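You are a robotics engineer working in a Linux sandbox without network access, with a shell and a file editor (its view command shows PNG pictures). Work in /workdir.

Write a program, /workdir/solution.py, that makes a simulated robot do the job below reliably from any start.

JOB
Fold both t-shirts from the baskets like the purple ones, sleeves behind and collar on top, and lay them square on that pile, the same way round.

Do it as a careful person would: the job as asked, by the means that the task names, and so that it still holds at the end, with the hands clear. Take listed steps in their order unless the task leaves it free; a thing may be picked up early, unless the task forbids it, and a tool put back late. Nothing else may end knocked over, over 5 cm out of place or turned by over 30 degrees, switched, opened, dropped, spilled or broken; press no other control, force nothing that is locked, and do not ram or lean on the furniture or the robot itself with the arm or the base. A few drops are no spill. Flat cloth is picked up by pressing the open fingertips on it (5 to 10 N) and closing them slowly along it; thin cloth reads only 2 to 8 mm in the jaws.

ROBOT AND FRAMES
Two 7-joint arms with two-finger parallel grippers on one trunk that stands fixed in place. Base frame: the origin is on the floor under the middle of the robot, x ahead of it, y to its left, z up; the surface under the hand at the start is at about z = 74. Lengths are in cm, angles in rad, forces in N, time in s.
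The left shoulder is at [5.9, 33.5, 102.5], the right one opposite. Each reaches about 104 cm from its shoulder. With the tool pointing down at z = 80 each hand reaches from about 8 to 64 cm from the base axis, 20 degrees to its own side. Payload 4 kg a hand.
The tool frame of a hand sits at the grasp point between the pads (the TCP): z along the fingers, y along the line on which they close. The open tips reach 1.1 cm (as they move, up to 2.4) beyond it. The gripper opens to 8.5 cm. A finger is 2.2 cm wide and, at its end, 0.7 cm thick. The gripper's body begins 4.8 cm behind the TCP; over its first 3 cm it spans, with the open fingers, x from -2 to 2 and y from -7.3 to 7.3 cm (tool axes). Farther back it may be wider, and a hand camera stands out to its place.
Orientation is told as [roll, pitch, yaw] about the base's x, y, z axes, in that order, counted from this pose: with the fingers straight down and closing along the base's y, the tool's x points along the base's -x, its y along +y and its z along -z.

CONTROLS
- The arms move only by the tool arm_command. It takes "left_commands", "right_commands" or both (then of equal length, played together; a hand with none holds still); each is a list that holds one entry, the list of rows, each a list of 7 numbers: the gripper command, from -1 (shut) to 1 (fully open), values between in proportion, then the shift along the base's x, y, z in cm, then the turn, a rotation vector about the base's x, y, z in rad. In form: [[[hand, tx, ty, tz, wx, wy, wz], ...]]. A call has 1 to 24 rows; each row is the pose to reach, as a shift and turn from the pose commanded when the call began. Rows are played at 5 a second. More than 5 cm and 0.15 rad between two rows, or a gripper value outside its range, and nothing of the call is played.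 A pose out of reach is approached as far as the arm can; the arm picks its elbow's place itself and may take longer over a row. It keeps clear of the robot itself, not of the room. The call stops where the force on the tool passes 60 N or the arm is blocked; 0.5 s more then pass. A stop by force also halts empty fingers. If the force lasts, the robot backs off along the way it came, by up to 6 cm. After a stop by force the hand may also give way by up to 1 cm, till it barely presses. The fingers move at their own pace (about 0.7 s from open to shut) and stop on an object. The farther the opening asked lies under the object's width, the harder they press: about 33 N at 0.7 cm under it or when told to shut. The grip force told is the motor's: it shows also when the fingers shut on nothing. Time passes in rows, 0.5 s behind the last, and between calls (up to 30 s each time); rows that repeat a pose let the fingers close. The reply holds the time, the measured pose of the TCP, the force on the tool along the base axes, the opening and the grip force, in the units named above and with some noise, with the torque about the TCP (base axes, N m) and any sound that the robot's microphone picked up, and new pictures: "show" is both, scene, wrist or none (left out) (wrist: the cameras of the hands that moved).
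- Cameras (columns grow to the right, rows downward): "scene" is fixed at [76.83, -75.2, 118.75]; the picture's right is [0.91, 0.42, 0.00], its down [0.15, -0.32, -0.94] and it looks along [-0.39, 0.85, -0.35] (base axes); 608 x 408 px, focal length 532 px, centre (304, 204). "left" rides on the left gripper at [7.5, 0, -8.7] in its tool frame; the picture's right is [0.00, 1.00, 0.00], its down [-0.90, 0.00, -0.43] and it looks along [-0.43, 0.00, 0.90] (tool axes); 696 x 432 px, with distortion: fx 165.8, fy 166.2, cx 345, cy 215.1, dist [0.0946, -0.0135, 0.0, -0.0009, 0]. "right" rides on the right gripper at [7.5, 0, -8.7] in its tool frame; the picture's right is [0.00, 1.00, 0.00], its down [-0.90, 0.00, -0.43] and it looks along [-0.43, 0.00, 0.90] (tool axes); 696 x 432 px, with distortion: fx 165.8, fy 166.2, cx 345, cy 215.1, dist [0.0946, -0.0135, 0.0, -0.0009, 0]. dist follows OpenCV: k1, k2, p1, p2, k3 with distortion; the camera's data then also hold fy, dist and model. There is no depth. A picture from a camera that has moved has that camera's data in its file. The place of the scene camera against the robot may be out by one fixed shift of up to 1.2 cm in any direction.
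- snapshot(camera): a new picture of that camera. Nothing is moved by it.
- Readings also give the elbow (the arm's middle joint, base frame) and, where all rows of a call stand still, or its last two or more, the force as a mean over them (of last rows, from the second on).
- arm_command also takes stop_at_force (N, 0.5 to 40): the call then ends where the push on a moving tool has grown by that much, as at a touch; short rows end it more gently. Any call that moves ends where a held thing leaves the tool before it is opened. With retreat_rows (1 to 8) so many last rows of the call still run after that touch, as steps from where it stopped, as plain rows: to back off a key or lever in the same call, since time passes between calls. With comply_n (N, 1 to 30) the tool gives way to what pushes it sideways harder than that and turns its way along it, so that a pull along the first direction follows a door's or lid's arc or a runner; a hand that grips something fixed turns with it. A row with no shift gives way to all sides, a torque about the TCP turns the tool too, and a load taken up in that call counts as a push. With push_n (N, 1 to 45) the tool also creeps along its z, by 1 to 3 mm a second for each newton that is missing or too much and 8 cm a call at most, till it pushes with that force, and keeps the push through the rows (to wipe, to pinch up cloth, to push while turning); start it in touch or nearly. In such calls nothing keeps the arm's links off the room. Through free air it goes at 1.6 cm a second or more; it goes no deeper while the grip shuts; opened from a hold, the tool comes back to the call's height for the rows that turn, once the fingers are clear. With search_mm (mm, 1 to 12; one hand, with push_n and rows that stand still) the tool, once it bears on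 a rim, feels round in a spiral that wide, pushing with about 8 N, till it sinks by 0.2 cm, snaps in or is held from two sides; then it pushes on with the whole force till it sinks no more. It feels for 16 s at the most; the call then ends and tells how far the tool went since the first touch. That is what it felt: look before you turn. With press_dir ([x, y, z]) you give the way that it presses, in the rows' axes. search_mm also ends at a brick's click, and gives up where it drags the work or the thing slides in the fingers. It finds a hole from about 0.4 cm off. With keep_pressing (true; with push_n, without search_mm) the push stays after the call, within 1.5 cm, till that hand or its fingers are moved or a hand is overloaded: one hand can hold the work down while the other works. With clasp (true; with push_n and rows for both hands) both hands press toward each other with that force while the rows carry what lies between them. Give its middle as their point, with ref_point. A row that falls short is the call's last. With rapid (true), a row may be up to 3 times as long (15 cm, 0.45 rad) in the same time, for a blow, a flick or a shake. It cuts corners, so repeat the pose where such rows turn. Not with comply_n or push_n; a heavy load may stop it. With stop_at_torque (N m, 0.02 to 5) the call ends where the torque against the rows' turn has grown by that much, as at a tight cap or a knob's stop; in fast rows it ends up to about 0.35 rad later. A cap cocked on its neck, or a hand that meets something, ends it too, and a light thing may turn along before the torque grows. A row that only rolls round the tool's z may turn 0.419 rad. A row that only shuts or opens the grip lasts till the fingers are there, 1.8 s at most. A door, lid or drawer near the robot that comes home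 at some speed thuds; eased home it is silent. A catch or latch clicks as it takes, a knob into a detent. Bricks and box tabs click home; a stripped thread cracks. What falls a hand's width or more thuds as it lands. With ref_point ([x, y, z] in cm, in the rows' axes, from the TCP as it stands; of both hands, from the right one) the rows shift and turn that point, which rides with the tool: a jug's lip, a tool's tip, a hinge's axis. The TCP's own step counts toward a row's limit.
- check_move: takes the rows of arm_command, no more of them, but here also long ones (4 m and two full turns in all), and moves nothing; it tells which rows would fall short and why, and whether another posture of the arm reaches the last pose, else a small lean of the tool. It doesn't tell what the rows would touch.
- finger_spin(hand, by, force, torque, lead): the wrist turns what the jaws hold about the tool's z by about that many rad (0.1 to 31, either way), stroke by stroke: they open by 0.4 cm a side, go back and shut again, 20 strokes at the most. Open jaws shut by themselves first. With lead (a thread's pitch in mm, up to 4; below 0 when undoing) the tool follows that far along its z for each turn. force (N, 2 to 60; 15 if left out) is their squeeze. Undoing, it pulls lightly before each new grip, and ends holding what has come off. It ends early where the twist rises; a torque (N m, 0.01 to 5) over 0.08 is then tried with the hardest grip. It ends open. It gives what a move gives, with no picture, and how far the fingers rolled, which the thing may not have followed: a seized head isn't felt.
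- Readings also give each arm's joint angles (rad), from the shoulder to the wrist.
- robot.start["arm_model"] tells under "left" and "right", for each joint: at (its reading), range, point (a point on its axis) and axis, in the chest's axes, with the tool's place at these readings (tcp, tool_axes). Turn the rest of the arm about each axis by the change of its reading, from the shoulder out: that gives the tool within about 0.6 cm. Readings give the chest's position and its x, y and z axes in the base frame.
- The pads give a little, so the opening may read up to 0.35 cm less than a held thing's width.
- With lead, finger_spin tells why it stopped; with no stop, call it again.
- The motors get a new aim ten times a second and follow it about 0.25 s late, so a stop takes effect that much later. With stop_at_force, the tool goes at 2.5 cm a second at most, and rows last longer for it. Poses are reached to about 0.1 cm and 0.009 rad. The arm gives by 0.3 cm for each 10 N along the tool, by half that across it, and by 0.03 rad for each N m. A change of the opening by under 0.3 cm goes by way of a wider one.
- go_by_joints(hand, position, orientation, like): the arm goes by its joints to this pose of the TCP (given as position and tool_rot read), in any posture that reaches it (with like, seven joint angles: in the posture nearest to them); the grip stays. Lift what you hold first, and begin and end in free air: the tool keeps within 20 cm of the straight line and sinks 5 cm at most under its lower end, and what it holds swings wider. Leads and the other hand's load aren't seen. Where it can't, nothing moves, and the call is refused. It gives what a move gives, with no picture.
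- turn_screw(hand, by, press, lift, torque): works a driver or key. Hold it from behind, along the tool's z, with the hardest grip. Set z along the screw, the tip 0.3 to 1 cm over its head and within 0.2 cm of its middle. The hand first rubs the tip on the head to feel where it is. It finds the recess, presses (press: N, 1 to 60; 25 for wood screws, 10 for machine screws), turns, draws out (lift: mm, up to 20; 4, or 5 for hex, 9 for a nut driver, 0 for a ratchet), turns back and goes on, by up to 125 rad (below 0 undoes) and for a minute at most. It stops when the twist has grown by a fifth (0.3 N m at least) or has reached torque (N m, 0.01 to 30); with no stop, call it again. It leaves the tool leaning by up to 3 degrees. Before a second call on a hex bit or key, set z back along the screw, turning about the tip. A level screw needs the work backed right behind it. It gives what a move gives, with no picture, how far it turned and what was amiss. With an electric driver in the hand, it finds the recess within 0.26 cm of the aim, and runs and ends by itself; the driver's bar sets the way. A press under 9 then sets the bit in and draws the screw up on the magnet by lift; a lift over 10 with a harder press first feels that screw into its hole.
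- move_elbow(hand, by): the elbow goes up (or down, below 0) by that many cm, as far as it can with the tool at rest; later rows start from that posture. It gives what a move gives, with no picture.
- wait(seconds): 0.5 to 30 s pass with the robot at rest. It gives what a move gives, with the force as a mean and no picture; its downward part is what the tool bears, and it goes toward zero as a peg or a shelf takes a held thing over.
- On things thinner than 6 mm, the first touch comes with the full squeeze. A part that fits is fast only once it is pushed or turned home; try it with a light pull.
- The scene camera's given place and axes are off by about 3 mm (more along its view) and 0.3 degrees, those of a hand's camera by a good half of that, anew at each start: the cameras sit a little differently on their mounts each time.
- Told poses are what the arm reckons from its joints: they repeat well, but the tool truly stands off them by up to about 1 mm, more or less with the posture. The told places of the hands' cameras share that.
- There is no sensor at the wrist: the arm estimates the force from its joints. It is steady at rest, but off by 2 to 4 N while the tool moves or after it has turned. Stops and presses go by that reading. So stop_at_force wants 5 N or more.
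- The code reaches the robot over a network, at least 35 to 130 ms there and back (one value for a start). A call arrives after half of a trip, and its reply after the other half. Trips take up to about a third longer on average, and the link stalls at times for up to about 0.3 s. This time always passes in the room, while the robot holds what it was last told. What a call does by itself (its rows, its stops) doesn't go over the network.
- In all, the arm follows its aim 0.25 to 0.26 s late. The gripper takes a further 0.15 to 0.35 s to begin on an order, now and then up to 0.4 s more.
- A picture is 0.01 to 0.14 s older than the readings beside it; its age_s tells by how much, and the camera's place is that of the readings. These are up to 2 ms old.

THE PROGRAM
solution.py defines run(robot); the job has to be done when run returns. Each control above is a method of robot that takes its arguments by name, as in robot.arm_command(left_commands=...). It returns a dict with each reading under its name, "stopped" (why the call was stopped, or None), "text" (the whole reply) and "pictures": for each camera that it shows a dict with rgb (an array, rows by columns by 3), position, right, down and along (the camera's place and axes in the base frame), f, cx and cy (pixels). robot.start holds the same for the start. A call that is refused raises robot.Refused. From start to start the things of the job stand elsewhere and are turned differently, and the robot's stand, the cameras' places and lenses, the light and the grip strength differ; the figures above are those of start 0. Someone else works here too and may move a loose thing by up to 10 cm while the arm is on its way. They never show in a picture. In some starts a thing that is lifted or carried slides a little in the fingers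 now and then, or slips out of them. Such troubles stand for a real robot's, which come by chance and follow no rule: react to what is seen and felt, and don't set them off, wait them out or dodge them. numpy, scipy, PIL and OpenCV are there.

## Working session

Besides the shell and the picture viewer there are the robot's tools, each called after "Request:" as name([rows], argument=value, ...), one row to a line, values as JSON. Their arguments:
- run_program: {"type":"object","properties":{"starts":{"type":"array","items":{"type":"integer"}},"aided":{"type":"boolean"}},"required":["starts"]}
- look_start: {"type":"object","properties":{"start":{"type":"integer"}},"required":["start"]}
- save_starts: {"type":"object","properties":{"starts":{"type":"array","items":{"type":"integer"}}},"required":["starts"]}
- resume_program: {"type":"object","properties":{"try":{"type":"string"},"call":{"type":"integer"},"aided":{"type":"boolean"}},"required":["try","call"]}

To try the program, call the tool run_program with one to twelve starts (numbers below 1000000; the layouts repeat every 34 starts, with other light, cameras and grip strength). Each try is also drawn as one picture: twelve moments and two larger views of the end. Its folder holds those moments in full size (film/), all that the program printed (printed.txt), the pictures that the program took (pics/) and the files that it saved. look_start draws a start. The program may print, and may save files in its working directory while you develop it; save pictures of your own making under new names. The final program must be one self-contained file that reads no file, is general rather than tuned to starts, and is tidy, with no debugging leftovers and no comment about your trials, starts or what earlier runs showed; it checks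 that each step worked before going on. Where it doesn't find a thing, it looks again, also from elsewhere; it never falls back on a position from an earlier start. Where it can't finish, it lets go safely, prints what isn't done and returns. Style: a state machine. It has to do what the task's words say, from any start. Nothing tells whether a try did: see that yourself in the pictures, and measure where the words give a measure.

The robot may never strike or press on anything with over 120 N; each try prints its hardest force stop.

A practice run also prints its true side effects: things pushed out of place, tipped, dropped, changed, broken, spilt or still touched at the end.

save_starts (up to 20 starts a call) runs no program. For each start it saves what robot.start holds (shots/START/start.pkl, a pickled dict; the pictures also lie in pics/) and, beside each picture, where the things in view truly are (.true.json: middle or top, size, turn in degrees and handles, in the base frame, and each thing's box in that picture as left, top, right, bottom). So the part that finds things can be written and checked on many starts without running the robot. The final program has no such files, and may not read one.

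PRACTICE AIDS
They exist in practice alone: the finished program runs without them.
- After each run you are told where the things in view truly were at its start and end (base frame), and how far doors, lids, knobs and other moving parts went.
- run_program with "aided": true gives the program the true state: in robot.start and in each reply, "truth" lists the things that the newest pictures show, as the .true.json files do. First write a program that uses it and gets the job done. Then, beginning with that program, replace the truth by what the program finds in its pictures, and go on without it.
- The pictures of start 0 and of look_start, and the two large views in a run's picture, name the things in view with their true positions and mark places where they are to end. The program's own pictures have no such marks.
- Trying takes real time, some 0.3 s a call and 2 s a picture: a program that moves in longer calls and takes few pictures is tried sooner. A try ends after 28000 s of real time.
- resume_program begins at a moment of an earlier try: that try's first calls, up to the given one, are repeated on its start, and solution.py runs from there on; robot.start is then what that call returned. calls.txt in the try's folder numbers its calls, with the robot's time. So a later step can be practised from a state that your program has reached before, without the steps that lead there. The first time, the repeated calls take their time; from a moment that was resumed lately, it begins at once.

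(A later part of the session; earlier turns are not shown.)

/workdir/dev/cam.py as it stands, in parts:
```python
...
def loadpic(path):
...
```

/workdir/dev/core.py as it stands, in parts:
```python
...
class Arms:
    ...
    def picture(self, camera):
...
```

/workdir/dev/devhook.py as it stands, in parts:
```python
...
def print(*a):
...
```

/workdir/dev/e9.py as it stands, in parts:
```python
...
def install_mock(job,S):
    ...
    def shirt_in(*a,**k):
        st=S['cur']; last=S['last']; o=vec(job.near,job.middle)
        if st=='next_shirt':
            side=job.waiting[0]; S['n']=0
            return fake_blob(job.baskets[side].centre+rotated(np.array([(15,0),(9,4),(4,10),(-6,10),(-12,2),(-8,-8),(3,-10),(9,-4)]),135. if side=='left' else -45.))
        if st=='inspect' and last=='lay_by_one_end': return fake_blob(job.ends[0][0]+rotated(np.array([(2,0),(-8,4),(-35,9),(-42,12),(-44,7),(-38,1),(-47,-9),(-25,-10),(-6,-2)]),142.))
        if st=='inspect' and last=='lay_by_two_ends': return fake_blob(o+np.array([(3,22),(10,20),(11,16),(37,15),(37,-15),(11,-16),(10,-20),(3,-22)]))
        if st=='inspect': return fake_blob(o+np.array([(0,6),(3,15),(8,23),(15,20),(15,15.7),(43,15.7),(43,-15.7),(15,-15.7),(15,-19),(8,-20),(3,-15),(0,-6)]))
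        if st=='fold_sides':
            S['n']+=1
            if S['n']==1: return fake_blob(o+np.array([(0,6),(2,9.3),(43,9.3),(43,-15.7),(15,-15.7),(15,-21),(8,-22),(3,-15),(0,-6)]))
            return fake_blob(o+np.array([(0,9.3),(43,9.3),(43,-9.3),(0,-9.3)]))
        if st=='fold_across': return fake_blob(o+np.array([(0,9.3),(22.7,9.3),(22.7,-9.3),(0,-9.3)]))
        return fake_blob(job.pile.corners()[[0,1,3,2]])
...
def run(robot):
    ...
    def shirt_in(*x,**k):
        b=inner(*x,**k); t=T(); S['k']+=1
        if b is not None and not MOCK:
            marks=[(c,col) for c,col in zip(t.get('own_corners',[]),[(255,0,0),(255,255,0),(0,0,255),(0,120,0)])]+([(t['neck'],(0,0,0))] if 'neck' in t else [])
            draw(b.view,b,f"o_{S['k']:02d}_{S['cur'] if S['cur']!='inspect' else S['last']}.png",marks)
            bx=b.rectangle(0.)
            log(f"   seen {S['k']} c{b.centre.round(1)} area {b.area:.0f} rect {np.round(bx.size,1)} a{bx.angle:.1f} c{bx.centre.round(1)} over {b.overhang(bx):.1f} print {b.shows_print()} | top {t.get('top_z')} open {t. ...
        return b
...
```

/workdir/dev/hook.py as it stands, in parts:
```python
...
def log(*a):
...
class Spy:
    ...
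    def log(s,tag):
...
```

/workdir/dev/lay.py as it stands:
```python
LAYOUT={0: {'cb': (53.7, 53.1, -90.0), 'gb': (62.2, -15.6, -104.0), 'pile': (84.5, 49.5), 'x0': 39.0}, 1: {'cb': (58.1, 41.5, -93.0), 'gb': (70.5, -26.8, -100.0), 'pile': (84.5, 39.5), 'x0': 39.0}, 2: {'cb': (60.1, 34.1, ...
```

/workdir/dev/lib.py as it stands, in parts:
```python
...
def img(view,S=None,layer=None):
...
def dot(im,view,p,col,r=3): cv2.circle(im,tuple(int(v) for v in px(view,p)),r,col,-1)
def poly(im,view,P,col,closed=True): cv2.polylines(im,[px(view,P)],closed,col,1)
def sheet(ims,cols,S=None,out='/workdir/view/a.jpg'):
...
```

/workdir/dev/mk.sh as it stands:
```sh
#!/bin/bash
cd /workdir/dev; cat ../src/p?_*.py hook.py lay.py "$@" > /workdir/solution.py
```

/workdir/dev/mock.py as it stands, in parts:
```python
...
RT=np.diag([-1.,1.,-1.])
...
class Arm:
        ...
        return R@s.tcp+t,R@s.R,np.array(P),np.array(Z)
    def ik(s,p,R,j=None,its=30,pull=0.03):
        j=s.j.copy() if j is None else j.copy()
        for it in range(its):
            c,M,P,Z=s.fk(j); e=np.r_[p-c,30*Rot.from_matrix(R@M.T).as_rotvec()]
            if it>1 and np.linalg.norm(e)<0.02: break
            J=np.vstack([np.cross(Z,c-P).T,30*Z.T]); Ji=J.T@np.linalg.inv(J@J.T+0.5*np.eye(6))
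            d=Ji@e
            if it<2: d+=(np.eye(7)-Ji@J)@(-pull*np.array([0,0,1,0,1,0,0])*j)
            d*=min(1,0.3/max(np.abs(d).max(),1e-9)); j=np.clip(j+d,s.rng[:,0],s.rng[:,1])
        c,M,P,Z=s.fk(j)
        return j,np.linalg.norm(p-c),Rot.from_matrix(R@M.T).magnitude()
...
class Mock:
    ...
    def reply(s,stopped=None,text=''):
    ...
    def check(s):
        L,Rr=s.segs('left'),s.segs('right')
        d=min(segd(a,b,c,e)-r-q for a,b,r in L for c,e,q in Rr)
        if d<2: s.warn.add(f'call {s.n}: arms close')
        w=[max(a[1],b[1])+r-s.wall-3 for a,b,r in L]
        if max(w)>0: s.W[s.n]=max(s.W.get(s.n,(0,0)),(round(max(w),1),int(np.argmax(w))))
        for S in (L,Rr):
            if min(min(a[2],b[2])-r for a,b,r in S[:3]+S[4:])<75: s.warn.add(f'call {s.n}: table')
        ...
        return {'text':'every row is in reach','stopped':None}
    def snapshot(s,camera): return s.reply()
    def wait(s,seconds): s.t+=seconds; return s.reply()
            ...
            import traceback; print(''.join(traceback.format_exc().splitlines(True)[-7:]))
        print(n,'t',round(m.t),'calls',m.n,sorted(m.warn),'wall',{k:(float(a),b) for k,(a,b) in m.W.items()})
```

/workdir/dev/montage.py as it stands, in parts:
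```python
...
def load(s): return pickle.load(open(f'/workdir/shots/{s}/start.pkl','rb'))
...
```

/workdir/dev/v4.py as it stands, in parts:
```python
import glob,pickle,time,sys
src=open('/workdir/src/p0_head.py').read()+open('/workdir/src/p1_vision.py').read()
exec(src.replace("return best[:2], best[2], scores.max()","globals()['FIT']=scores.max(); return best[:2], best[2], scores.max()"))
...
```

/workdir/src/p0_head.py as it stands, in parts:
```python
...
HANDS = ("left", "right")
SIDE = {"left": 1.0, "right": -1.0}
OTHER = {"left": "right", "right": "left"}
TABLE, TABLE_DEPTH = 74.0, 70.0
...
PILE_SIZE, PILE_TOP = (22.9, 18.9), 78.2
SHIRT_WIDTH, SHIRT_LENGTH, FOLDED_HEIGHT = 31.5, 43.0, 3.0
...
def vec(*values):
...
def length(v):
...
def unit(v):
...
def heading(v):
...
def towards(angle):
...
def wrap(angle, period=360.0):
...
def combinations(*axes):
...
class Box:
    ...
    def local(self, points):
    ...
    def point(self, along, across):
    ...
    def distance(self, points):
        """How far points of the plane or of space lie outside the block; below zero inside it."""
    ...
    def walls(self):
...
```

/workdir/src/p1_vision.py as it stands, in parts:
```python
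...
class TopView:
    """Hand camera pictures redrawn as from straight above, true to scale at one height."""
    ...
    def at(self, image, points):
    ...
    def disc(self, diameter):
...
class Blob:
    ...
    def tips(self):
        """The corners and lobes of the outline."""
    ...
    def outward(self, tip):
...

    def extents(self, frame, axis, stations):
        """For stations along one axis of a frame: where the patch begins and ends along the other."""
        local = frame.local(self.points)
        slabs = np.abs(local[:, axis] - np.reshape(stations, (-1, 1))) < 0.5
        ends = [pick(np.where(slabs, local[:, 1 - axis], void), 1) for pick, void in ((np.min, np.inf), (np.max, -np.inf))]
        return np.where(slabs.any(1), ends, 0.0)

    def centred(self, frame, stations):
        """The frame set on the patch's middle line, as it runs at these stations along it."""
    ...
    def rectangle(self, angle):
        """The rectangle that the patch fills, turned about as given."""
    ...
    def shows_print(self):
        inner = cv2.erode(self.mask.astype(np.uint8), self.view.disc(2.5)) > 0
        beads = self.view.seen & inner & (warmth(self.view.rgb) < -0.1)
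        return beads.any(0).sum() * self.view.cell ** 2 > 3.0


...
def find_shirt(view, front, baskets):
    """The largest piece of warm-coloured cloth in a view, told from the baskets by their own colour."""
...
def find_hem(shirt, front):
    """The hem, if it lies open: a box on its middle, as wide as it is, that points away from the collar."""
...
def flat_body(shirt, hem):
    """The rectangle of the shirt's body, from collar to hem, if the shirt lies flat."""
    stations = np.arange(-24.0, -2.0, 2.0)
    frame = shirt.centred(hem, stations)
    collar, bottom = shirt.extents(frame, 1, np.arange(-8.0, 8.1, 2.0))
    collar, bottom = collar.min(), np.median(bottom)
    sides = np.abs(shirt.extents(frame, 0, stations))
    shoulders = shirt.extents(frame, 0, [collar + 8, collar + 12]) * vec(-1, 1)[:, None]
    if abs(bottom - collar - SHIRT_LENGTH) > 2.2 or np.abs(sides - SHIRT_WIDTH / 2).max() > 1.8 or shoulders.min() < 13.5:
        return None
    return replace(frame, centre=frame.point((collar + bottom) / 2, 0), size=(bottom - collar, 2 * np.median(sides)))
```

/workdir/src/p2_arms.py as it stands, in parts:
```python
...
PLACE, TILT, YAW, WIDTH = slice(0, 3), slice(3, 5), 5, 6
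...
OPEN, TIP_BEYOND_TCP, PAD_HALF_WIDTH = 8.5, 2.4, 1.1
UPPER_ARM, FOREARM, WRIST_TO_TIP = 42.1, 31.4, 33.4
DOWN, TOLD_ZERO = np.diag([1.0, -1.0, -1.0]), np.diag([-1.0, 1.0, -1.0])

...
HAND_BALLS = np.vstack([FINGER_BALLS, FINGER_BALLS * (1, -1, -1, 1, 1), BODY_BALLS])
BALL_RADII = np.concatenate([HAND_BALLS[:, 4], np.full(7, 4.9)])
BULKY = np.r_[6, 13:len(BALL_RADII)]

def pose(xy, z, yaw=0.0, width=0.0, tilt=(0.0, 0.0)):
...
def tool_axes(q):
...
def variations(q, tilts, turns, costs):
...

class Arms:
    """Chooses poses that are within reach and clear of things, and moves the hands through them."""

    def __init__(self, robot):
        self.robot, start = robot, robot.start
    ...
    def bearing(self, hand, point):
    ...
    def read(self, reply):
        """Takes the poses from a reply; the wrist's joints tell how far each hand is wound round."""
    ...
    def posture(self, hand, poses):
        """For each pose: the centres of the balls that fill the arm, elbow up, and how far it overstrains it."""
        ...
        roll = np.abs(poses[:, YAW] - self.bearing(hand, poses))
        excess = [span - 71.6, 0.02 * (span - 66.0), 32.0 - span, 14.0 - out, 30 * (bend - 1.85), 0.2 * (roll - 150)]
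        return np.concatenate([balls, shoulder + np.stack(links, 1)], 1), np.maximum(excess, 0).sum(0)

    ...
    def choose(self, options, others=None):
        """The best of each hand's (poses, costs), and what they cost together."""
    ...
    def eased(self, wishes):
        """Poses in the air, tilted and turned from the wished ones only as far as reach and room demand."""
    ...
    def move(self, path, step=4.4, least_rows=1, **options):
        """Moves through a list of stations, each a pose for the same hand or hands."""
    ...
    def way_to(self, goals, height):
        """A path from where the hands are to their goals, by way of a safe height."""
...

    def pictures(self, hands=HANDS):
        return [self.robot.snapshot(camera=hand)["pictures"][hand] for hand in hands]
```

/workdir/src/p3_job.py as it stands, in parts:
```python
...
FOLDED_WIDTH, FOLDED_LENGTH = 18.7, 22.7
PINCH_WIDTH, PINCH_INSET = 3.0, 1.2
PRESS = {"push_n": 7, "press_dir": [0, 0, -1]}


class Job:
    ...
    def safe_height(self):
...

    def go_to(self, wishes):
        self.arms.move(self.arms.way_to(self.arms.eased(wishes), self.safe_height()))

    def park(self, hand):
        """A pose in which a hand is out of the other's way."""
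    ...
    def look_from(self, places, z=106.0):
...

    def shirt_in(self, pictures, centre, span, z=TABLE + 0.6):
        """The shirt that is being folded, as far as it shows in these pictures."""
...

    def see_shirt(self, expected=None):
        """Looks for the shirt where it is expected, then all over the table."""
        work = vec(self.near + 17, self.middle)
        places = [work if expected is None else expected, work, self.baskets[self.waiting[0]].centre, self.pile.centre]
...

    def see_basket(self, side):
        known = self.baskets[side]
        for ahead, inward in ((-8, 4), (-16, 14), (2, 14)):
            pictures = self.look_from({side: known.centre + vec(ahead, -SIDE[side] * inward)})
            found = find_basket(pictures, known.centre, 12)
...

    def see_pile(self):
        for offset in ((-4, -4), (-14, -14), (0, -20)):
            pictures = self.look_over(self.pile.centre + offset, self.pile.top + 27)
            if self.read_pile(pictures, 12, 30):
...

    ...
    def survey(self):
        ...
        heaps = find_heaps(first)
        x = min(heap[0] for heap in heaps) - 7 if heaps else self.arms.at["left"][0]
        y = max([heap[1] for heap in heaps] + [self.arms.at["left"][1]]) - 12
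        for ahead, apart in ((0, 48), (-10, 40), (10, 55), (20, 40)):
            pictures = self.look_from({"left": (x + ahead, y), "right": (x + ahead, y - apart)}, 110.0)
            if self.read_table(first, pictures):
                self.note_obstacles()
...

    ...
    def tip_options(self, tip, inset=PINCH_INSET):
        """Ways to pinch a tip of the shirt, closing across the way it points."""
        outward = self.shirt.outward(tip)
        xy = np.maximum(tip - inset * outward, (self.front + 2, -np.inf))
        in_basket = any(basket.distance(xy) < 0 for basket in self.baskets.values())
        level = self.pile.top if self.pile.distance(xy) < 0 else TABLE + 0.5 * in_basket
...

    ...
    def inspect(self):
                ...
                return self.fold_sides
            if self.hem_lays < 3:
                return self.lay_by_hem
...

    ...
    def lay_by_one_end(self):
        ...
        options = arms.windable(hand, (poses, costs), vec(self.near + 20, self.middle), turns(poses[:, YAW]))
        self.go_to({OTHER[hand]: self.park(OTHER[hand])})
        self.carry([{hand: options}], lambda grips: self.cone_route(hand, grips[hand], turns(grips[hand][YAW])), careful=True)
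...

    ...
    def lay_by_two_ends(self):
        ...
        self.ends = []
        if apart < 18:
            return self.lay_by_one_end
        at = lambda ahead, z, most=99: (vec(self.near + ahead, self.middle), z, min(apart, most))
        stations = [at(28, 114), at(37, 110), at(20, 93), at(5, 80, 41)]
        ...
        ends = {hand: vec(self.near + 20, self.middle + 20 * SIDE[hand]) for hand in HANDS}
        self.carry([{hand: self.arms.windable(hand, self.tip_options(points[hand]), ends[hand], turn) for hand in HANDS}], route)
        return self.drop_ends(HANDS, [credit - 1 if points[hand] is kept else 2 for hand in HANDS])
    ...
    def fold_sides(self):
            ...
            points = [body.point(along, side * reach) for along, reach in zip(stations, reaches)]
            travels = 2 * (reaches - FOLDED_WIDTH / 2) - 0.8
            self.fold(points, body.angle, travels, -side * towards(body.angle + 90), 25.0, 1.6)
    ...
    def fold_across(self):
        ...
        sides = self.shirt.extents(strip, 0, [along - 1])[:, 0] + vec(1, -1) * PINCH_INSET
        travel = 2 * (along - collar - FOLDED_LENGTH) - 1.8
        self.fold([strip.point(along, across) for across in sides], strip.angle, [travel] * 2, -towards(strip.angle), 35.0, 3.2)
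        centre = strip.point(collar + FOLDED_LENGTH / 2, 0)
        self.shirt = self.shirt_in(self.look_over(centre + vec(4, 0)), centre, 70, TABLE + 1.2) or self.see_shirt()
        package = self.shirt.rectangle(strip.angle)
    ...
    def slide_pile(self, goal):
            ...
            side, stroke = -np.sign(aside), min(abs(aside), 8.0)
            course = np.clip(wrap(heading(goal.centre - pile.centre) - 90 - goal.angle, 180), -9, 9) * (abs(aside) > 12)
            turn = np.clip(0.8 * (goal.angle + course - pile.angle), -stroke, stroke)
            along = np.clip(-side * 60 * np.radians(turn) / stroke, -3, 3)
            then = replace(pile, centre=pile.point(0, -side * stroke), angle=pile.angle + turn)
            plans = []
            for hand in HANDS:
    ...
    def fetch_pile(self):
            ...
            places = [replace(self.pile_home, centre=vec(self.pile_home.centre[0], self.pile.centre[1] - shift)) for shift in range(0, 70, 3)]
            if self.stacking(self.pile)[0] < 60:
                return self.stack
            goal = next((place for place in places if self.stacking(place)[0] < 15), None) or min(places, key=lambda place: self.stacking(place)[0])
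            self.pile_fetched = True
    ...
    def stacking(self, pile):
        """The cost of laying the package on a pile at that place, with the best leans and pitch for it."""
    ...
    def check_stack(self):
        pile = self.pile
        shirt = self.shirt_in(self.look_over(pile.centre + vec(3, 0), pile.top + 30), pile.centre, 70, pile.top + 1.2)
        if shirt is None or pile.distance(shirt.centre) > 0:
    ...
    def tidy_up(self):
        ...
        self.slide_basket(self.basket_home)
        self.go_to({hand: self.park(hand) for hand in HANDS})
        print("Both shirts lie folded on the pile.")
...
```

View /workdir/view/a.jpg

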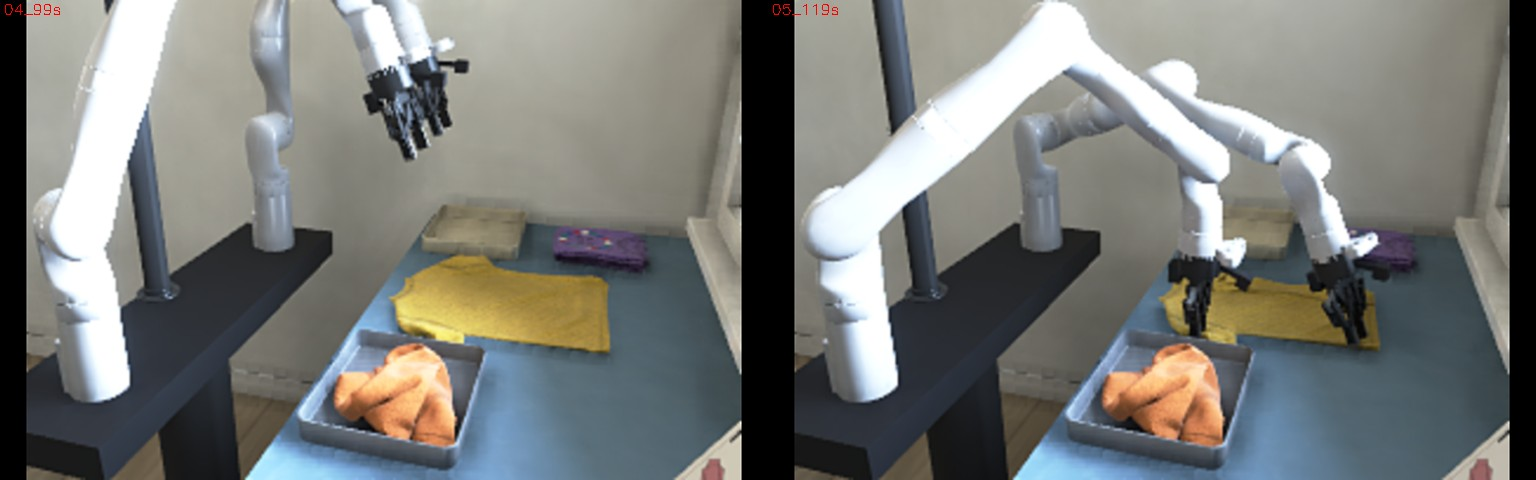

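```bash
cd /workdir && cp -r src /tmp/src_015 && python3 - <<'E'
import re
def sub(path,old,new,count=1):
    s=open(path).read(); assert s.count(old)>=1,(path,old[:60]); assert count!=1 or s.count(old)==1,(path,old[:60],s.count(old)); open(path,'w').write(s.replace(old,new))
A='src/p2_arms.py'; J='src/p3_job.py'; V='src/p1_vision.py'
sub(A,"excess = [span - 71.6, 0.02 * (span - 66.0), 32.0 - span, 14.0 - out, 30 * (bend - 1.85), 0.2 * (roll - 150)]",
      "excess = [span - 71.3, 0.02 * (span - 66.0), 32.0 - span, 6 * (slope - 1.43), 30 * (bend - 1.85), 0.2 * (roll - 150)]")
sub(A,"DOWN, TOLD_ZERO =","CAMERA = vec(7.5, 0, -11.1)\nDOWN, TOLD_ZERO =")
sub(A,"BULKY = np.r_[6, 13:len(BALL_RADII)]","BULKY, ELBOW = np.r_[6, 13:len(BALL_RADII)], len(HAND_BALLS) + 3")
sub(A,'''class Arms:''','''def view_options(xy, z, height=47.0):
    """Ways to have a hand's camera look down on a place, with the place clear of the fingers in the picture."""
    ahead, aside, lower = combinations(np.arange(-12, 61, 4), np.arange(-40, 41, 5), (0, 6, 12)).T
    slant = np.column_stack([ahead, aside])
    poses, costs = variations(pose(xy, z + height, 0, OPEN, (9, 0)), slant, 0, length(slant) + 1.2 * lower)
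    poses[:, :2] -= ((height - lower) * np.tan(np.radians(length(slant))))[:, None] * unit(slant)
    poses[:, PLACE] -= tool_axes(poses) @ CAMERA + lower[:, None] * vec(0, 0, 1)
    return poses, costs


class Arms:''')
sub(A,'''    def pictures(self, hands=HANDS):''','''    def straighten(self, hand):
        """Brings back up an elbow that has drifted to the side."""
        q = self.at[hand]
        elbow = self.posture(hand, q[None])[0][0, ELBOW]
        if length(elbow - self.reply[hand + "_elbow"]) > 4.0 or abs(self.reply[hand + "_joint angles"][2]) > 0.7:
            way = self.bearing(hand, q[PLACE] - WRIST_TO_TIP * tool_axes(q)[:, 2])
            like = np.radians([-SIDE[hand] * way, 30, 0, 85, 0, 70, SIDE[hand] * wrap(way - q[YAW])])
            self.read(self.robot.go_by_joints(hand=hand, position=self.reply[hand + "_position"],
                                              orientation=self.reply[hand + "_tool_rot"], like=like.tolist()))

    def pictures(self, hands=HANDS):''')
s=open(J).read()
a=s.index("    def go_to(self, wishes):"); b=s.index("    def shirt_in(self")
s=s[:a]+'''    def go_to(self, poses):
        """Takes empty hands to poses in the air."""
        self.arms.move(self.arms.way_to(poses, self.safe_height()))
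        for hand in poses:
            self.arms.straighten(hand)

    def parked(self, hand):
        """A pose in which a hand is out of the other's way."""
        y = min(max(self.middle + 42, 45), self.wall - 14) if hand == "left" else min(self.middle - 42, -45)
        return pose((44, y), 106, 0, OPEN)

    def viewpoints(self, places, z):
        """The best poses from which some hands look down on their places, and their cost."""
        return self.arms.choose({hand: view_options(places[hand], z) if hand in places else (self.parked(hand)[None], 0.0) for hand in HANDS})

    def look_at(self, places, z=TABLE):
        self.go_to(self.viewpoints(places, z)[0])
        return self.arms.pictures(places)

    def look_over(self, centre, z=TABLE):
        """Pictures from above a place, by both hands if both get there, else by the nearer one."""
        places = {hand: centre + vec(0, 11 * SIDE[hand]) for hand in HANDS}
        if self.viewpoints(places, z)[1] > 75:
            places = {min(HANDS, key=lambda hand: length(centre - self.arms.shoulder[hand][:2])): centre}
        return self.look_at(places, z)

'''+s[b:]
open(J,'w').write(s)
sub(J,'''        for ahead, inward in ((-8, 4), (-16, 14), (2, 14)):
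            pictures = self.look_from({side: known.centre + vec(ahead, -SIDE[side] * inward)})''','''        for ahead, inward in ((-3, 0), (-10, 14), (8, 14)):
            pictures = self.look_at({side: known.centre + vec(ahead, -SIDE[side] * inward)}, TABLE - 6)''')
sub(J,'''        for offset in ((-4, -4), (-14, -14), (0, -20)):
            pictures = self.look_over(self.pile.centre + offset, self.pile.top + 27)''','''        for offset in ((0, 0), (-12, -12), (4, -18)):
            pictures = self.look_over(self.pile.centre + offset, self.pile.top - 12)''')
sub(J,'''        x = min(heap[0] for heap in heaps) - 7 if heaps else self.arms.at["left"][0]
        y = max([heap[1] for heap in heaps] + [self.arms.at["left"][1]]) - 12
        for ahead, apart in ((0, 48), (-10, 40), (10, 55), (20, 40)):
            pictures = self.look_from({"left": (x + ahead, y), "right": (x + ahead, y - apart)}, 110.0)
''','''        x = min(heap[0] for heap in heaps) - 5 if heaps else self.arms.at["left"][0]
        y = max([heap[1] for heap in heaps] + [self.arms.at["left"][1]]) - 12
        for ahead, apart in ((0, 48), (-10, 40), (10, 55), (20, 40)):
            places = {"left": (x + ahead, y), "right": (x + ahead, y - apart)}
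            self.go_to(self.arms.eased({hand: pose(np.maximum(xy, (47, -np.inf)), 110, 0, OPEN, (15, 0)) for hand, xy in places.items()}))
            pictures = self.arms.pictures()
''')
sub(J,"self.go_to({OTHER[hand]: self.park(OTHER[hand])})","self.go_to({OTHER[hand]: self.parked(OTHER[hand])})",2)
sub(J,"self.go_to({hand: self.park(hand) for hand in HANDS})","self.go_to({hand: self.parked(hand) for hand in HANDS})")
sub(J,"self.look_over(centre + vec(4, 0))","self.look_over(centre, TABLE - 8)")
sub(J,"self.look_over(pile.centre + vec(3, 0), pile.top + 30)","self.look_over(pile.centre, pile.top - 8)")
sub(J,"work = vec(self.near + 17, self.middle)","work = vec(self.near + 19, self.middle)")
# pinch clear of walls
sub(J,'''        outward = self.shirt.outward(tip)
        xy = np.maximum(tip - inset * outward, (self.front + 2, -np.inf))
''','''        outward, places = self.shirt.outward(tip), self.shirt.inner_points(1.2)
        rims = [part for basket in self.baskets.values() for part in basket.walls()]
        room = np.min([box.distance(places) for box in rims] + [np.abs(self.pile.distance(places)), places[:, 0] - self.front + 0.8], 0)
        xy = places[(length(places - tip + inset * outward) + 10 * np.maximum(2.8 - room, 0)).argmin()]
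''')
sub(V,'''    def extents(self, frame''','''    def inner(self, margin):
        return cv2.erode(self.mask.astype(np.uint8), self.view.disc(margin)) > 0

    def inner_points(self, margin):
        return self.view.points[self.inner(margin)]

    def extents(self, frame''')
sub(V,'''        inner = cv2.erode(self.mask.astype(np.uint8), self.view.disc(2.5)) > 0
        beads = self.view.seen & inner & (warmth''','''        beads = self.view.seen & self.inner(2.5) & (warmth''')
sub(J,"ends[hand], turn) for hand in HANDS}], route)","ends[hand], turn) for hand in HANDS}], route, careful=True)")
# fold calibration
sub(J,"travels = 2 * (reaches - FOLDED_WIDTH / 2) - 0.8","travels = 2 * (reaches - FOLDED_WIDTH / 2) - SIDE_ALLOWANCE")
sub(J,"travel = 2 * (along - collar - FOLDED_LENGTH) - 1.8","travel = 2 * (along - collar - FOLDED_LENGTH) - CROSS_ALLOWANCE")
sub(J,"-towards(strip.angle), 35.0, 3.2)","-towards(strip.angle), 35.0, 4.0)")
sub(J,"PINCH_WIDTH, PINCH_INSET = 3.0, 1.2\n","PINCH_WIDTH, PINCH_INSET = 3.0, 1.2\nSIDE_ALLOWANCE, CROSS_ALLOWANCE = vec(3.8, 1.2), 7.0\n")
# pile steering
sub(J,'''            course = np.clip(wrap(heading(goal.centre - pile.centre) - 90 - goal.angle, 180), -9, 9) * (abs(aside) > 12)
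            turn = np.clip(0.8 * (goal.angle + course - pile.angle), -stroke, stroke)
            along = np.clip(-side * 60 * np.radians(turn) / stroke, -3, 3)
            then = replace(pile, centre=pile.point(0, -side * stroke), angle=pile.angle + turn)
''','''            drift = np.clip(pile.local(goal.centre)[0] / max(min(abs(aside), 12), 4), -0.25, 0.25)
            turn = np.clip(0.8 * (goal.angle - pile.angle), -stroke, stroke)
            along = np.clip(-side * 60 * np.radians(turn) / stroke, -3, 3) - drift * PILE_SIZE[1] / 2
            then = replace(pile, centre=pile.point(drift * stroke, -side * stroke), angle=pile.angle + turn)
''')
sub(J,"if self.stacking(self.pile)[0] < 60:","if self.stacking(self.pile)[0] < 25:")
sub(J,"if self.stacking(place)[0] < 15), None)","if self.stacking(place)[0] < 14), None)")
# spreading
sub(J,"if self.hem_lays < 3:","if self.hem_lays < 5:")
sub(J,'''        if apart < 18:
            return self.lay_by_one_end
''','''        if apart < 26:
            return self.lay_by_one_end
''')
sub(V,'''    if abs(bottom - collar - SHIRT_LENGTH) > 2.2 or np.abs(sides - SHIRT_WIDTH / 2).max() > 1.8 or shoulders.min() < 13.5:
        return None''','''    neck = np.abs(shirt.extents(frame, 0, [collar + 1.5])).max()
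    if not -5.5 < bottom - collar - SHIRT_LENGTH < 2.2 or np.abs(sides - SHIRT_WIDTH / 2).max() > 1.8 or shoulders.min() < 13.5 or neck > 11:
        return None''')
sub(V,"stations = np.arange(-24.0, -2.0, 2.0)","stations = np.arange(-21.0, -2.0, 2.0)")
E
grep -n "park\b\|look_from\|park(" src/*.py
cd dev; python3 - <<'E'
s=open('mock.py').read()
s=s.replace("pull=0.03","pull=0.0")
s=s.replace("    def snapshot(s,camera)","""    def go_by_joints(s,hand,position,orientation,like):
        s.n+=1; s.t+=2; s.G=getattr(s,'G',0)+1; a=s.arm[hand]; R=Rot.from_euler('xyz',orientation).as_matrix()@RT
        a.j,e,w=a.ik(np.array(position),R,np.array(like),100)
        if e>0.5: s.warn.add(f'call {s.n}: gbj fail')
        return s.reply()
    def snapshot(s,camera)""")
s=s.replace("w=[max(a[1],b[1])+r-s.wall-3 for a,b,r in L]","w=[max(a[1],b[1])+(r+2 if i<2 else r)-s.wall-3 for i,(a,b,r) in enumerate(L)]\n        for h in s.arm:\n            j=s.arm[h].j\n            if j[1]<0.0: s.warn.add(f'c{s.n} {h[0]} j2<0')")
s=s.replace("'calls',m.n,","'calls',m.n,'gbj',getattr(m,'G',0),")
open('mock.py','w').write(s)
E
./mk.sh e9.py; (time python3 mock.py 4 30 > /tmp/m1.txt 2>&1 & python3 mock.py 9 18 > /tmp/m2.txt 2>&1; wait); cat /tmp/m1.txt /tmp/m2.txt | cut -c1-900; grep -h "TROUBLE\|Trace\|Error" /tmp/mock_start{4,30,9,18}/log.txt | cut -c1-250
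```

```text
4 t 196 calls 86 gbj 1 ['c16 l j2<0', 'c33 r j2<0', 'c40 r j2<0', 'c47 r j2<0', 'c54 r j2<0', 'c61 r j2<0', 'c76 r j2<0', 'c83 r j2<0'] wall {}
30 t 200 calls 86 gbj 1 ['c33 l j2<0', 'c40 l j2<0', 'c47 l j2<0', 'c54 l j2<0', 'c61 l j2<0', 'c76 l j2<0', 'c83 l j2<0'] wall {}
9 t 198 calls 86 gbj 1 [] wall {}
18 t 200 calls 87 gbj 2 [] wall {}
real	0m42.368s
user	0m40.107s
sys	0m1.796s
```

```bash
cut -c1-200 /tmp/mock_start4/log.txt | head -40
```

```text
[survey] #0 t=0.0 real=0 | [51.7, 32.6, 101.0] F[0.0, 0.0, 0.0] w8.53 | [45.2, -8.4, 106.5] F[0.0, 0.0, 0.0] w8.53
[make_room] #4 t=6.1 real=0 | [46.6, 22.5, 112.4] F[0, 0, 0] w8.5 | [46.6, -25.1, 112.4] F[0, 0, 0] w8.5
[next_shirt] #13 t=16.5 real=0 | [44.0, 40.0, 108.4] F[0, 0, 0] w8.5 | [38.1, -45.8, 106.7] F[0, 0, 0] w8.5
[lay_by_one_end] #15 t=17.7 real=0 | [38.8, 27.7, 106.8] F[0, 0, 0] w8.5 | [44.0, -46.4, 108.4] F[0, 0, 0] w8.5
   grips {'left': [32, 43, 75, -9, 8, -43, 3]} end {'left': [34, 9, 76, 0, 0, -38, 0]}
[inspect] #25 t=37.4 real=1 | [34.0, 8.6, 85.9] F[0, 0, 0] w3.5 | [44.0, -46.4, 108.4] F[0, 0, 0] w8.5
[lay_by_two_ends] #29 t=42.0 real=2 | [43.0, 6.6, 111.2] F[0, 0, 0] w8.5 | [43.1, -15.3, 111.2] F[0, 0, 0] w8.5
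   grips {'left': [34, 9, 74, 0, 0, -39, 3], 'right': [60, -26, 74, 0, 0, 75, 3]} end {'left': [35, 16, 80, 0, 0, -76, 0], 'right': [35, -25, 80, 0, 0, 38, 0]}
[inspect] #37 t=57.1 real=3 | [34.7, 16.1, 89.9] F[0, 0, 0] w3.5 | [35.3, -24.9, 89.9] F[0, 0, 0] w3.5
[lay_by_hem] #40 t=59.6 real=3 | [43.0, 6.6, 111.2] F[0, 0, 0] w8.5 | [43.1, -15.3, 111.2] F[0, 0, 0] w8.5
   grips {'left': [66, 9, 74, 0, 0, 0, 3], 'right': [66, -18, 74, 0, 0, 0, 3]} end {'left': [72, 10, 76, 0, 0, 0, 0], 'right': [72, -19, 76, 0, 0, 0, 0]}
[inspect] #47 t=74.1 real=5 | [72.4, 9.9, 85.5] F[0, 0, 0] w3.5 | [72.5, -18.6, 85.5] F[0, 0, 0] w3.5
[lay_by_hem] #50 t=76.7 real=5 | [43.0, 6.6, 111.2] F[0, 0, 0] w8.5 | [43.1, -15.3, 111.2] F[0, 0, 0] w8.5
   grips {'left': [72, 10, 74, 6, 0, 0, 3], 'right': [72, -19, 74, 3, 0, 0, 3]} end {'left': [72, 10, 76, 6, 0, 0, 0], 'right': [72, -19, 76, 3, 0, 0, 0]}
[inspect] #57 t=91.2 real=7 | [72.2, 10.1, 85.5] F[0, 0, 0] w3.5 | [72.4, -18.9, 85.5] F[0, 0, 0] w3.5
[lay_by_hem] #60 t=93.7 real=8 | [43.0, 6.6, 111.2] F[0, 0, 0] w8.5 | [43.1, -15.3, 111.2] F[0, 0, 0] w8.5
   grips {'left': [72, 10, 74, 6, 0, 0, 3], 'right': [72, -19, 74, 3, 0, 0, 3]} end {'left': [72, 10, 76, 6, 0, 0, 0], 'right': [72, -19, 76, 3, 0, 0, 0]}
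[inspect] #67 t=108.2 real=10 | [72.2, 10.1, 85.5] F[0, 0, 0] w3.5 | [72.4, -18.9, 85.5] F[0, 0, 0] w3.5
[lay_by_hem] #70 t=110.8 real=10 | [43.0, 6.6, 111.2] F[0, 0, 0] w8.5 | [43.1, -15.3, 111.2] F[0, 0, 0] w8.5
   grips {'left': [72, 10, 74, 6, 0, 0, 3], 'right': [72, -19, 74, 3, 0, 0, 3]} end {'left': [72, 10, 76, 6, 0, 0, 0], 'right': [72, -19, 76, 3, 0, 0, 0]}
[inspect] #77 t=125.3 real=12 | [72.2, 10.1, 85.5] F[0, 0, 0] w3.5 | [72.4, -18.9, 85.5] F[0, 0, 0] w3.5
[lay_by_hem] #80 t=127.8 real=12 | [43.0, 6.6, 111.2] F[0, 0, 0] w8.5 | [43.1, -15.3, 111.2] F[0, 0, 0] w8.5
   grips {'left': [72, 10, 74, 6, 0, 0, 3], 'right': [72, -19, 74, 3, 0, 0, 3]} end {'left': [72, 10, 76, 6, 0, 0, 0], 'right': [72, -19, 76, 3, 0, 0, 0]}
[inspect] #87 t=142.3 real=14 | [72.2, 10.1, 85.5] F[0, 0, 0] w3.5 | [72.4, -18.9, 85.5] F[0, 0, 0] w3.5
[lay_by_two_ends] #90 t=144.9 real=15 | [43.0, 6.6, 111.2] F[0, 0, 0] w8.5 | [43.1, -15.3, 111.2] F[0, 0, 0] w8.5
   grips {'left': [72, 10, 74, 0, 0, 43, 3], 'right': [38, -23, 74, 0, 0, 71, 3]} end {'left': [35, 16, 80, 0, 0, 88, 0], 'right': [35, -25, 80, -3, 1, 116, 0]}
[inspect] #98 t=158.5 real=16 | [35.2, 16.1, 89.9] F[0, 0, 0] w3.5 | [34.9, -24.9, 89.9] F[0, 0, 0] w3.5
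[lay_by_hem] #101 t=162.0 real=17 | [43.0, 6.6, 111.2] F[0, 0, 0] w8.5 | [43.1, -15.3, 111.2] F[0, 0, 0] w8.5
   grips {'left': [66, 9, 74, 0, 0, 0, 3], 'right': [66, -18, 74, 0, 0, 0, 3]} end {'left': [72, 10, 76, 0, 0, 0, 0], 'right': [72, -19, 76, 0, 0, 0, 0]}
[inspect] #108 t=176.5 real=18 | [72.4, 9.9, 85.5] F[0, 0, 0] w3.5 | [72.5, -18.6, 85.5] F[0, 0, 0] w3.5
[lay_by_hem] #111 t=179.1 real=19 | [43.0, 6.6, 111.2] F[0, 0, 0] w8.5 | [43.1, -15.3, 111.2] F[0, 0, 0] w8.5
   grips {'left': [72, 10, 74, 6, 0, 0, 3], 'right': [72, -19, 74, 3, 0, 0, 3]} end {'left': [72, 10, 76, 6, 0, 0, 0], 'right': [72, -19, 76, 3, 0, 0, 0]}
[inspect] #118 t=193.6 real=20 | [72.2, 10.1, 85.5] F[0, 0, 0] w3.5 | [72.4, -18.9, 85.5] F[0, 0, 0] w3.5
[lay_by_hem] #121 t=196.1 real=21 | [43.0, 6.6, 111.2] F[0, 0, 0] w8.5 | [43.1, -15.3, 111.2] F[0, 0, 0] w8.5
LIMIT
[end] #121 t=196.1 real=21 | [43.0, 6.6, 111.2] F[0, 0, 0] w8.5 | [43.1, -15.3, 111.2] F[0, 0, 0] w8.5
```

```bash
cd /workdir/dev; python3 - <<'E'
s=open('mock.py').read()
s=s.replace("if j[1]<0.0: s.warn.add(f'c{s.n} {h[0]} j2<0')","if j[1]<0.0: s.J2[s.n]=min(s.J2.get(s.n,0),round(float(j[1]),2))")
s=s.replace("s.W={}","s.W={}; s.J2={}").replace("'gbj',","'j2',m.J2,'gbj',")
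open('mock.py','w').write(s)
s=open('e9.py').read()
s=s.replace("[(0,6),(3,15),(8,23),(15,20),(15,15.7),(43,15.7),(43,-15.7),(15,-15.7),(15,-19),(8,-20),(3,-15),(0,-6)]","[(0,5),(5,15),(10,23),(15,20),(15,15.7),(42,15.7),(42,-15.7),(15,-15.7),(15,-19),(9,-20),(5,-15),(0,-5)]")
s=s.replace("            bx=b.rectangle(0.)\n","            bx=b.rectangle(0.); pickle.dump((b.view.origin,b.view.cell,b.view.points.shape,b.outline,t,job.body and (job.body.centre,job.body.angle,job.body.size)),open(f\"b_{S['k']:02d}.pkl\",'wb'))\n")
open('e9.py','w').write(s)
E
cat >> lib.py <<'E'
def call_pics(d):
    """call number -> picture file, for the snapshots of a run."""
    rec=pickle.load(open(d+'/rec.pkl','rb')); fs=[f for f in sorted(glob.glob(d+'/pics/*.png')) if not os.path.basename(f).startswith('000')]
    return dict(zip([r[0] for r in rec if r[1]=='snapshot'],fs))
def states(d):
    return [(l[1:l.index(']')],int(l.split('#')[1].split()[0])) for l in open(d+'/log.txt') if l.startswith('[')]
E
cat > v10.py <<'E'
from lib import *
for d in sorted(glob.glob('/workdir/runs/015_start*')):
    P=call_pics(d); st=states(d); s=int(d[-3:]); L=LAYOUT[s%34]
    for (a,_),(b,_),(c,n) in zip(st,st[1:],st[2:]):
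        if a=='lay_by_hem' and b=='inspect' and n in P and n-1 in P:
            v=TopView([loadpic(P[n-1]),loadpic(P[n])],74.6,vec(L['x0']+25,L['cb'][1]-38),(70,60)); sh=find_shirt(v,L['x0'],[])
            h=find_hem(sh,L['x0'])
            if h is None: print(s,n,'no hem'); continue
            fr=sh.centred(h,np.arange(-21.,-2,2)); col=sh.extents(fr,1,np.arange(-8,8.1,2))[0].min()
            print(s,n,c,'len %.1f'%-col,'neck',np.abs(sh.extents(fr,0,col+vec(1,1.5,2,3))).max(0).round(1),'sides',np.abs(np.abs(sh.extents(fr,0,np.arange(-21.,-2,2)))-15.75).max().round(1),flat_body(sh,h) is not None)
E
python3 v10.py; ./mk.sh e9.py; (python3 mock.py 4 30 > /tmp/m1.txt 2>&1 & python3 mock.py 9 18 > /tmp/m2.txt 2>&1; wait); cat /tmp/m1.txt /tmp/m2.txt | cut -c1-900; grep -h "TROUBLE\|Trace\|Error" /tmp/mock_start{4,30,9,18}/log.txt | cut -c1-250
```

```text
408 48 fold_sides len 43.8 neck [ 8.1  9.6 10.6 13.4] sides 0.6 True
408 169 fold_sides len 42.7 neck [ 7.3  8.3  9.  11. ] sides 0.7 True
410 48 fold_sides len 44.4 neck [ 8.8 10.1 11.1 12.6] sides 0.5 True
410 112 no hem
415 48 fold_sides len 43.9 neck [ 8.1  9.1 10.1 12.3] sides 0.6 True
416 48 fold_sides len 43.5 neck [ 7.7  9.  10.2 12.5] sides 0.5 True
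416 122 lay_by_hem len 43.6 neck [ 7.5  8.7  9.9 12.2] sides 0.2 True
416 132 lay_by_hem len 36.1 neck [17.8 18.  18.  18. ] sides 0.3 False
416 142 lay_by_two_ends len 41.4 neck [18.6 18.8 19.  19.4] sides 11.0 False
417 58 fold_sides len 43.9 neck [ 8.6  9.3 10.7 12.7] sides 1.0 True
426 68 fold_sides len 44.3 neck [ 7.7  8.7  9.6 11.9] sides 0.3 True
426 142 lay_by_hem len 36.0 neck [ 7.5 16.6 17.1 17.9] sides 0.3 False
435 48 fold_sides len 43.7 neck [ 8.5  9.7 11.  13.4] sides 0.3 True
435 119 lay_by_hem len 43.8 neck [ 8.6  9.6 10.8 13.4] sides 0.4 True
435 129 lay_by_hem len 34.8 neck [16.2 16.7 16.9 18.2] sides 0.4 False
435 139 lay_by_two_ends len 40.9 neck [24.1 24.2 24.3 24.6] sides 8.6 False
438 86 lay_by_hem len 44.3 neck [ 8.2  9.2 10.2 12.8] sides 0.6 True
438 97 lay_by_hem len 35.3 neck [12.9 17.7 18.2 18.9] sides 0.6 False
438 107 lay_by_two_ends len 40.8 neck [ 9.   9.6 11.3 14.7] sides 0.5 True
Both shirts lie folded on the pile.
4 t 331 calls 152 j2 {16: -0.03, 33: -0.01, 100: -0.03} gbj 6 ['call 110: arms close', 'call 111: arms close', 'call 112: arms close', 'call 113: arms close'] wall {67: (2.3, 0), 68: (2.4, 0)}
Both shirts lie folded on the pile.
30 t 354 calls 161 j2 {33: -0.02, 105: -0.02} gbj 6 [] wall {}
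Both shirts lie folded on the pile.
9 t 295 calls 131 j2 {} gbj 4 [] wall {65: (15.3, 0), 66: (15.8, 0), 67: (10.0, 0), 120: (18.1, 0), 121: (18.7, 0), 122: (12.7, 0)}
Both shirts lie folded on the pile.
18 t 377 calls 175 j2 {} gbj 5 ['call 159: table', 'call 160: table'] wall {}
```

```bash
cd /workdir/dev; sed -n '/fetch_pile/,/next_shirt/p' /tmp/mock_start9/log.txt | cut -c1-200 | head -12; python3 - <<'E'
import pickle,numpy as np
for s,rng in ((9,range(58,70)),(4,range(62,70))):
    for n,k,kw,rep in pickle.load(open(f'/tmp/mock_start{s}/rec.pkl','rb')):
        pass
    rec=[r for r in pickle.load(open(f'/tmp/mock_start{s}/rec.pkl','rb')) if r[1] in('arm_command','go_by_joints')]
    for i in rng:
        n,k,kw,rep=rec[i-1]; print(s,i,n,k[:3],np.round(rep['left_position']),rep['left_elbow'],np.round(rep['left_joint angles'],2),'|',rep['right_elbow'])
E
cat > v11.py <<'E'
from lib import *
ims=[]
for s,n in ((416,142),(435,139),(438,107),(410,102)):
    d=f'/workdir/runs/015_start{s}'; P=call_pics(d); L=LAYOUT[s%34]
    v=TopView([loadpic(P[n-1]),loadpic(P[n])],74.6,vec(L['x0']+25,L['cb'][1]-38),(70,70)); sh=find_shirt(v,L['x0'],[]); im=img(v); poly(im,v,sh.outline,(255,0,255))
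    for t in sh.tips(): dot(im,v,t,(255,0,0))
    h=find_hem(sh,L['x0'])
    if h: poly(im,v,np.array([h.point(0,-h.size[1]/2),h.point(0,h.size[1]/2)]),(0,0,255))
    ims.append(im)
sheet(ims,4,400)
E
python3 v11.py
```

```text
[fetch_pile] #77 t=116.4 real=12 | [46.3, 6.0, 103.2] F[0, 0, 0] w8.5 | [46.3, -16.0, 103.2] F[0, 0, 0] w8.5
[stack] #88 t=127.5 real=14 | [73.3, 36.0, 102.7] F[0, 0, 0] w8.5 | [67.7, 7.2, 102.3] F[0, 0, 0] w8.5
   grips {'left': [62, 2, 75, 0, -9, 90, 4], 'right': [62, -12, 75, 0, 30, -90, 4]} end {'left': [75, 32, 80, 54, -12, 85, 0], 'right': [75, 18, 80, 49, 35, -74, 0]}
[check_stack] #95 t=145.2 real=14 | [70.8, 32.4, 89.0] F[0, 0, 0] w3.5 | [71.0, 16.9, 88.9] F[0, 0, 0] w3.5
[return_pile] #99 t=150.1 real=15 | [73.3, 36.0, 106.7] F[0, 0, 0] w8.5 | [67.7, 7.2, 106.3] F[0, 0, 0] w8.5
[next_shirt] #102 t=150.8 real=15 | [73.3, 36.0, 105.7] F[0, 0, 0] w8.5 | [67.7, 7.2, 105.3] F[0, 0, 0] w8.5
[fetch_pile] #166 t=255.0 real=27 | [46.3, 6.0, 103.2] F[0, 0, 0] w8.5 | [46.3, -16.0, 103.2] F[0, 0, 0] w8.5
[stack] #169 t=258.0 real=27 | [73.3, 36.0, 105.7] F[0, 0, 0] w8.5 | [67.7, 7.2, 105.3] F[0, 0, 0] w8.5
   grips {'left': [62, 2, 75, 0, -9, 90, 4], 'right': [62, -12, 75, 0, 30, -90, 4]} end {'left': [75, 32, 83, 54, -12, 85, 0], 'right': [75, 18, 83, 49, 35, -74, 0]}
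[check_stack] #176 t=276.1 real=27 | [70.8, 32.4, 92.1] F[0, 0, 0] w3.5 | [71.0, 16.8, 91.9] F[0, 0, 0] w3.5
[next_shirt] #180 t=281.0 real=28 | [73.3, 36.0, 109.7] F[0, 0, 0] w8.5 | [67.5, 3.7, 109.5] F[0, 0, 0] w8.5
9 58 83 arm [84. 36. 78.] [45.7, 37.9, 115.4] [-0.11  1.26  0.01  0.58 -0.22  1.07 -0.07] | [20.0, -37.0, 141.9]
9 59 85 arm [84. 37. 87.] [43.5, 37.8, 121.0] [-0.11  1.12  0.02  0.59 -0.2   1.15 -0.08] | [20.0, -37.0, 141.9]
9 60 86 arm [ 73.  36. 103.] [32.9, 34.5, 134.8] [-0.03  0.7   0.04  0.96 -0.05  1.2   0.08] | [29.7, -16.7, 133.2]
9 61 90 arm [62.  2. 78.] [36.5, 14.7, 124.9] [ 0.56  1.    0.28  1.14 -0.46  1.   -1.73] | [40.2, -32.2, 126.9]
9 62 91 arm [62.  2. 78.] [36.5, 14.7, 124.9] [ 0.56  1.    0.28  1.14 -0.46  1.   -1.73] | [40.2, -32.2, 126.9]
9 63 92 arm [62.  2. 78.] [36.5, 14.7, 124.9] [ 0.56  1.    0.28  1.14 -0.46  1.   -1.73] | [40.2, -32.2, 126.9]
9 64 93 arm [ 80.  22. 106.] [31.1, 27.0, 135.7] [ 0.26  0.66  0.31  1.11 -0.46  0.8  -1.35] | [33.7, -23.9, 132.8]
9 65 94 arm [73. 32. 82.] [35.3, 58.1, 119.2] [-0.69  1.18 -0.92  1.91 -0.31 -0.62 -0.55] | [41.7, -18.4, 119.2]
9 66 95 arm [71. 32. 89.] [30.9, 56.5, 126.9] [-0.73  0.96 -0.96  1.99 -0.44 -0.54 -0.56] | [37.9, -18.6, 125.8]
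9 67 96 arm [ 73.  36. 107.] [32.9, 33.2, 134.8] [ 0.01  0.69  0.16  0.84 -0.14  1.32  0.11] | [26.4, -11.5, 132.3]
9 68 97 go_ [ 73.  36. 107.] [32.9, 33.2, 134.8] [ 0.01  0.69  0.16  0.84 -0.14  1.32  0.11] | [29.2, -16.3, 133.3]
9 69 100 arm [ 73.  36. 106.] [32.9, 33.2, 134.8] [ 0.01  0.69  0.16  0.87 -0.14  1.29  0.12] | [29.2, -16.3, 133.3]
4 62 89 arm [ 63.  32. 103.] [27.6, 33.9, 138.6] [-0.02  0.54 -0.06  1.18  0.04  1.26 -0.04] | [28.1, -13.9, 132.8]
4 63 93 arm [51.  4. 78.] [36.2, 27.3, 131.2] [ 0.2   0.82 -0.13  1.76 -0.83  0.56 -1.15] | [35.5, -28.0, 132.1]
4 64 94 arm [51.  4. 78.] [36.2, 27.3, 131.2] [ 0.2   0.82 -0.13  1.76 -0.83  0.56 -1.15] | [35.5, -28.0, 132.1]
4 65 95 arm [51.  4. 78.] [36.2, 27.3, 131.2] [ 0.2   0.82 -0.13  1.76 -0.83  0.56 -1.15] | [35.5, -28.0, 132.1]
4 66 96 arm [ 72.  24. 105.] [25.9, 37.7, 139.3] [-0.21  0.51 -0.08  1.57 -1.09  0.69 -0.45] | [27.3, -20.3, 136.5]
4 67 97 arm [59. 29. 81.] [35.2, 49.8, 127.7] [-0.5   0.93 -0.19  2.24 -2.2   0.94  1.36] | [40.4, -19.8, 122.8]
4 68 98 arm [56. 29. 89.] [26.6, 48.2, 135.9] [-0.61  0.66 -0.29  2.24 -1.89  0.72  0.93] | [36.0, -21.2, 129.6]
4 69 99 arm [ 63.  32. 107.] [27.2, 32.9, 138.9] [ 0.03  0.53  0.02  1.07 -0.01  1.39 -0.01] | [32.9, -22.7, 133.2]
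```

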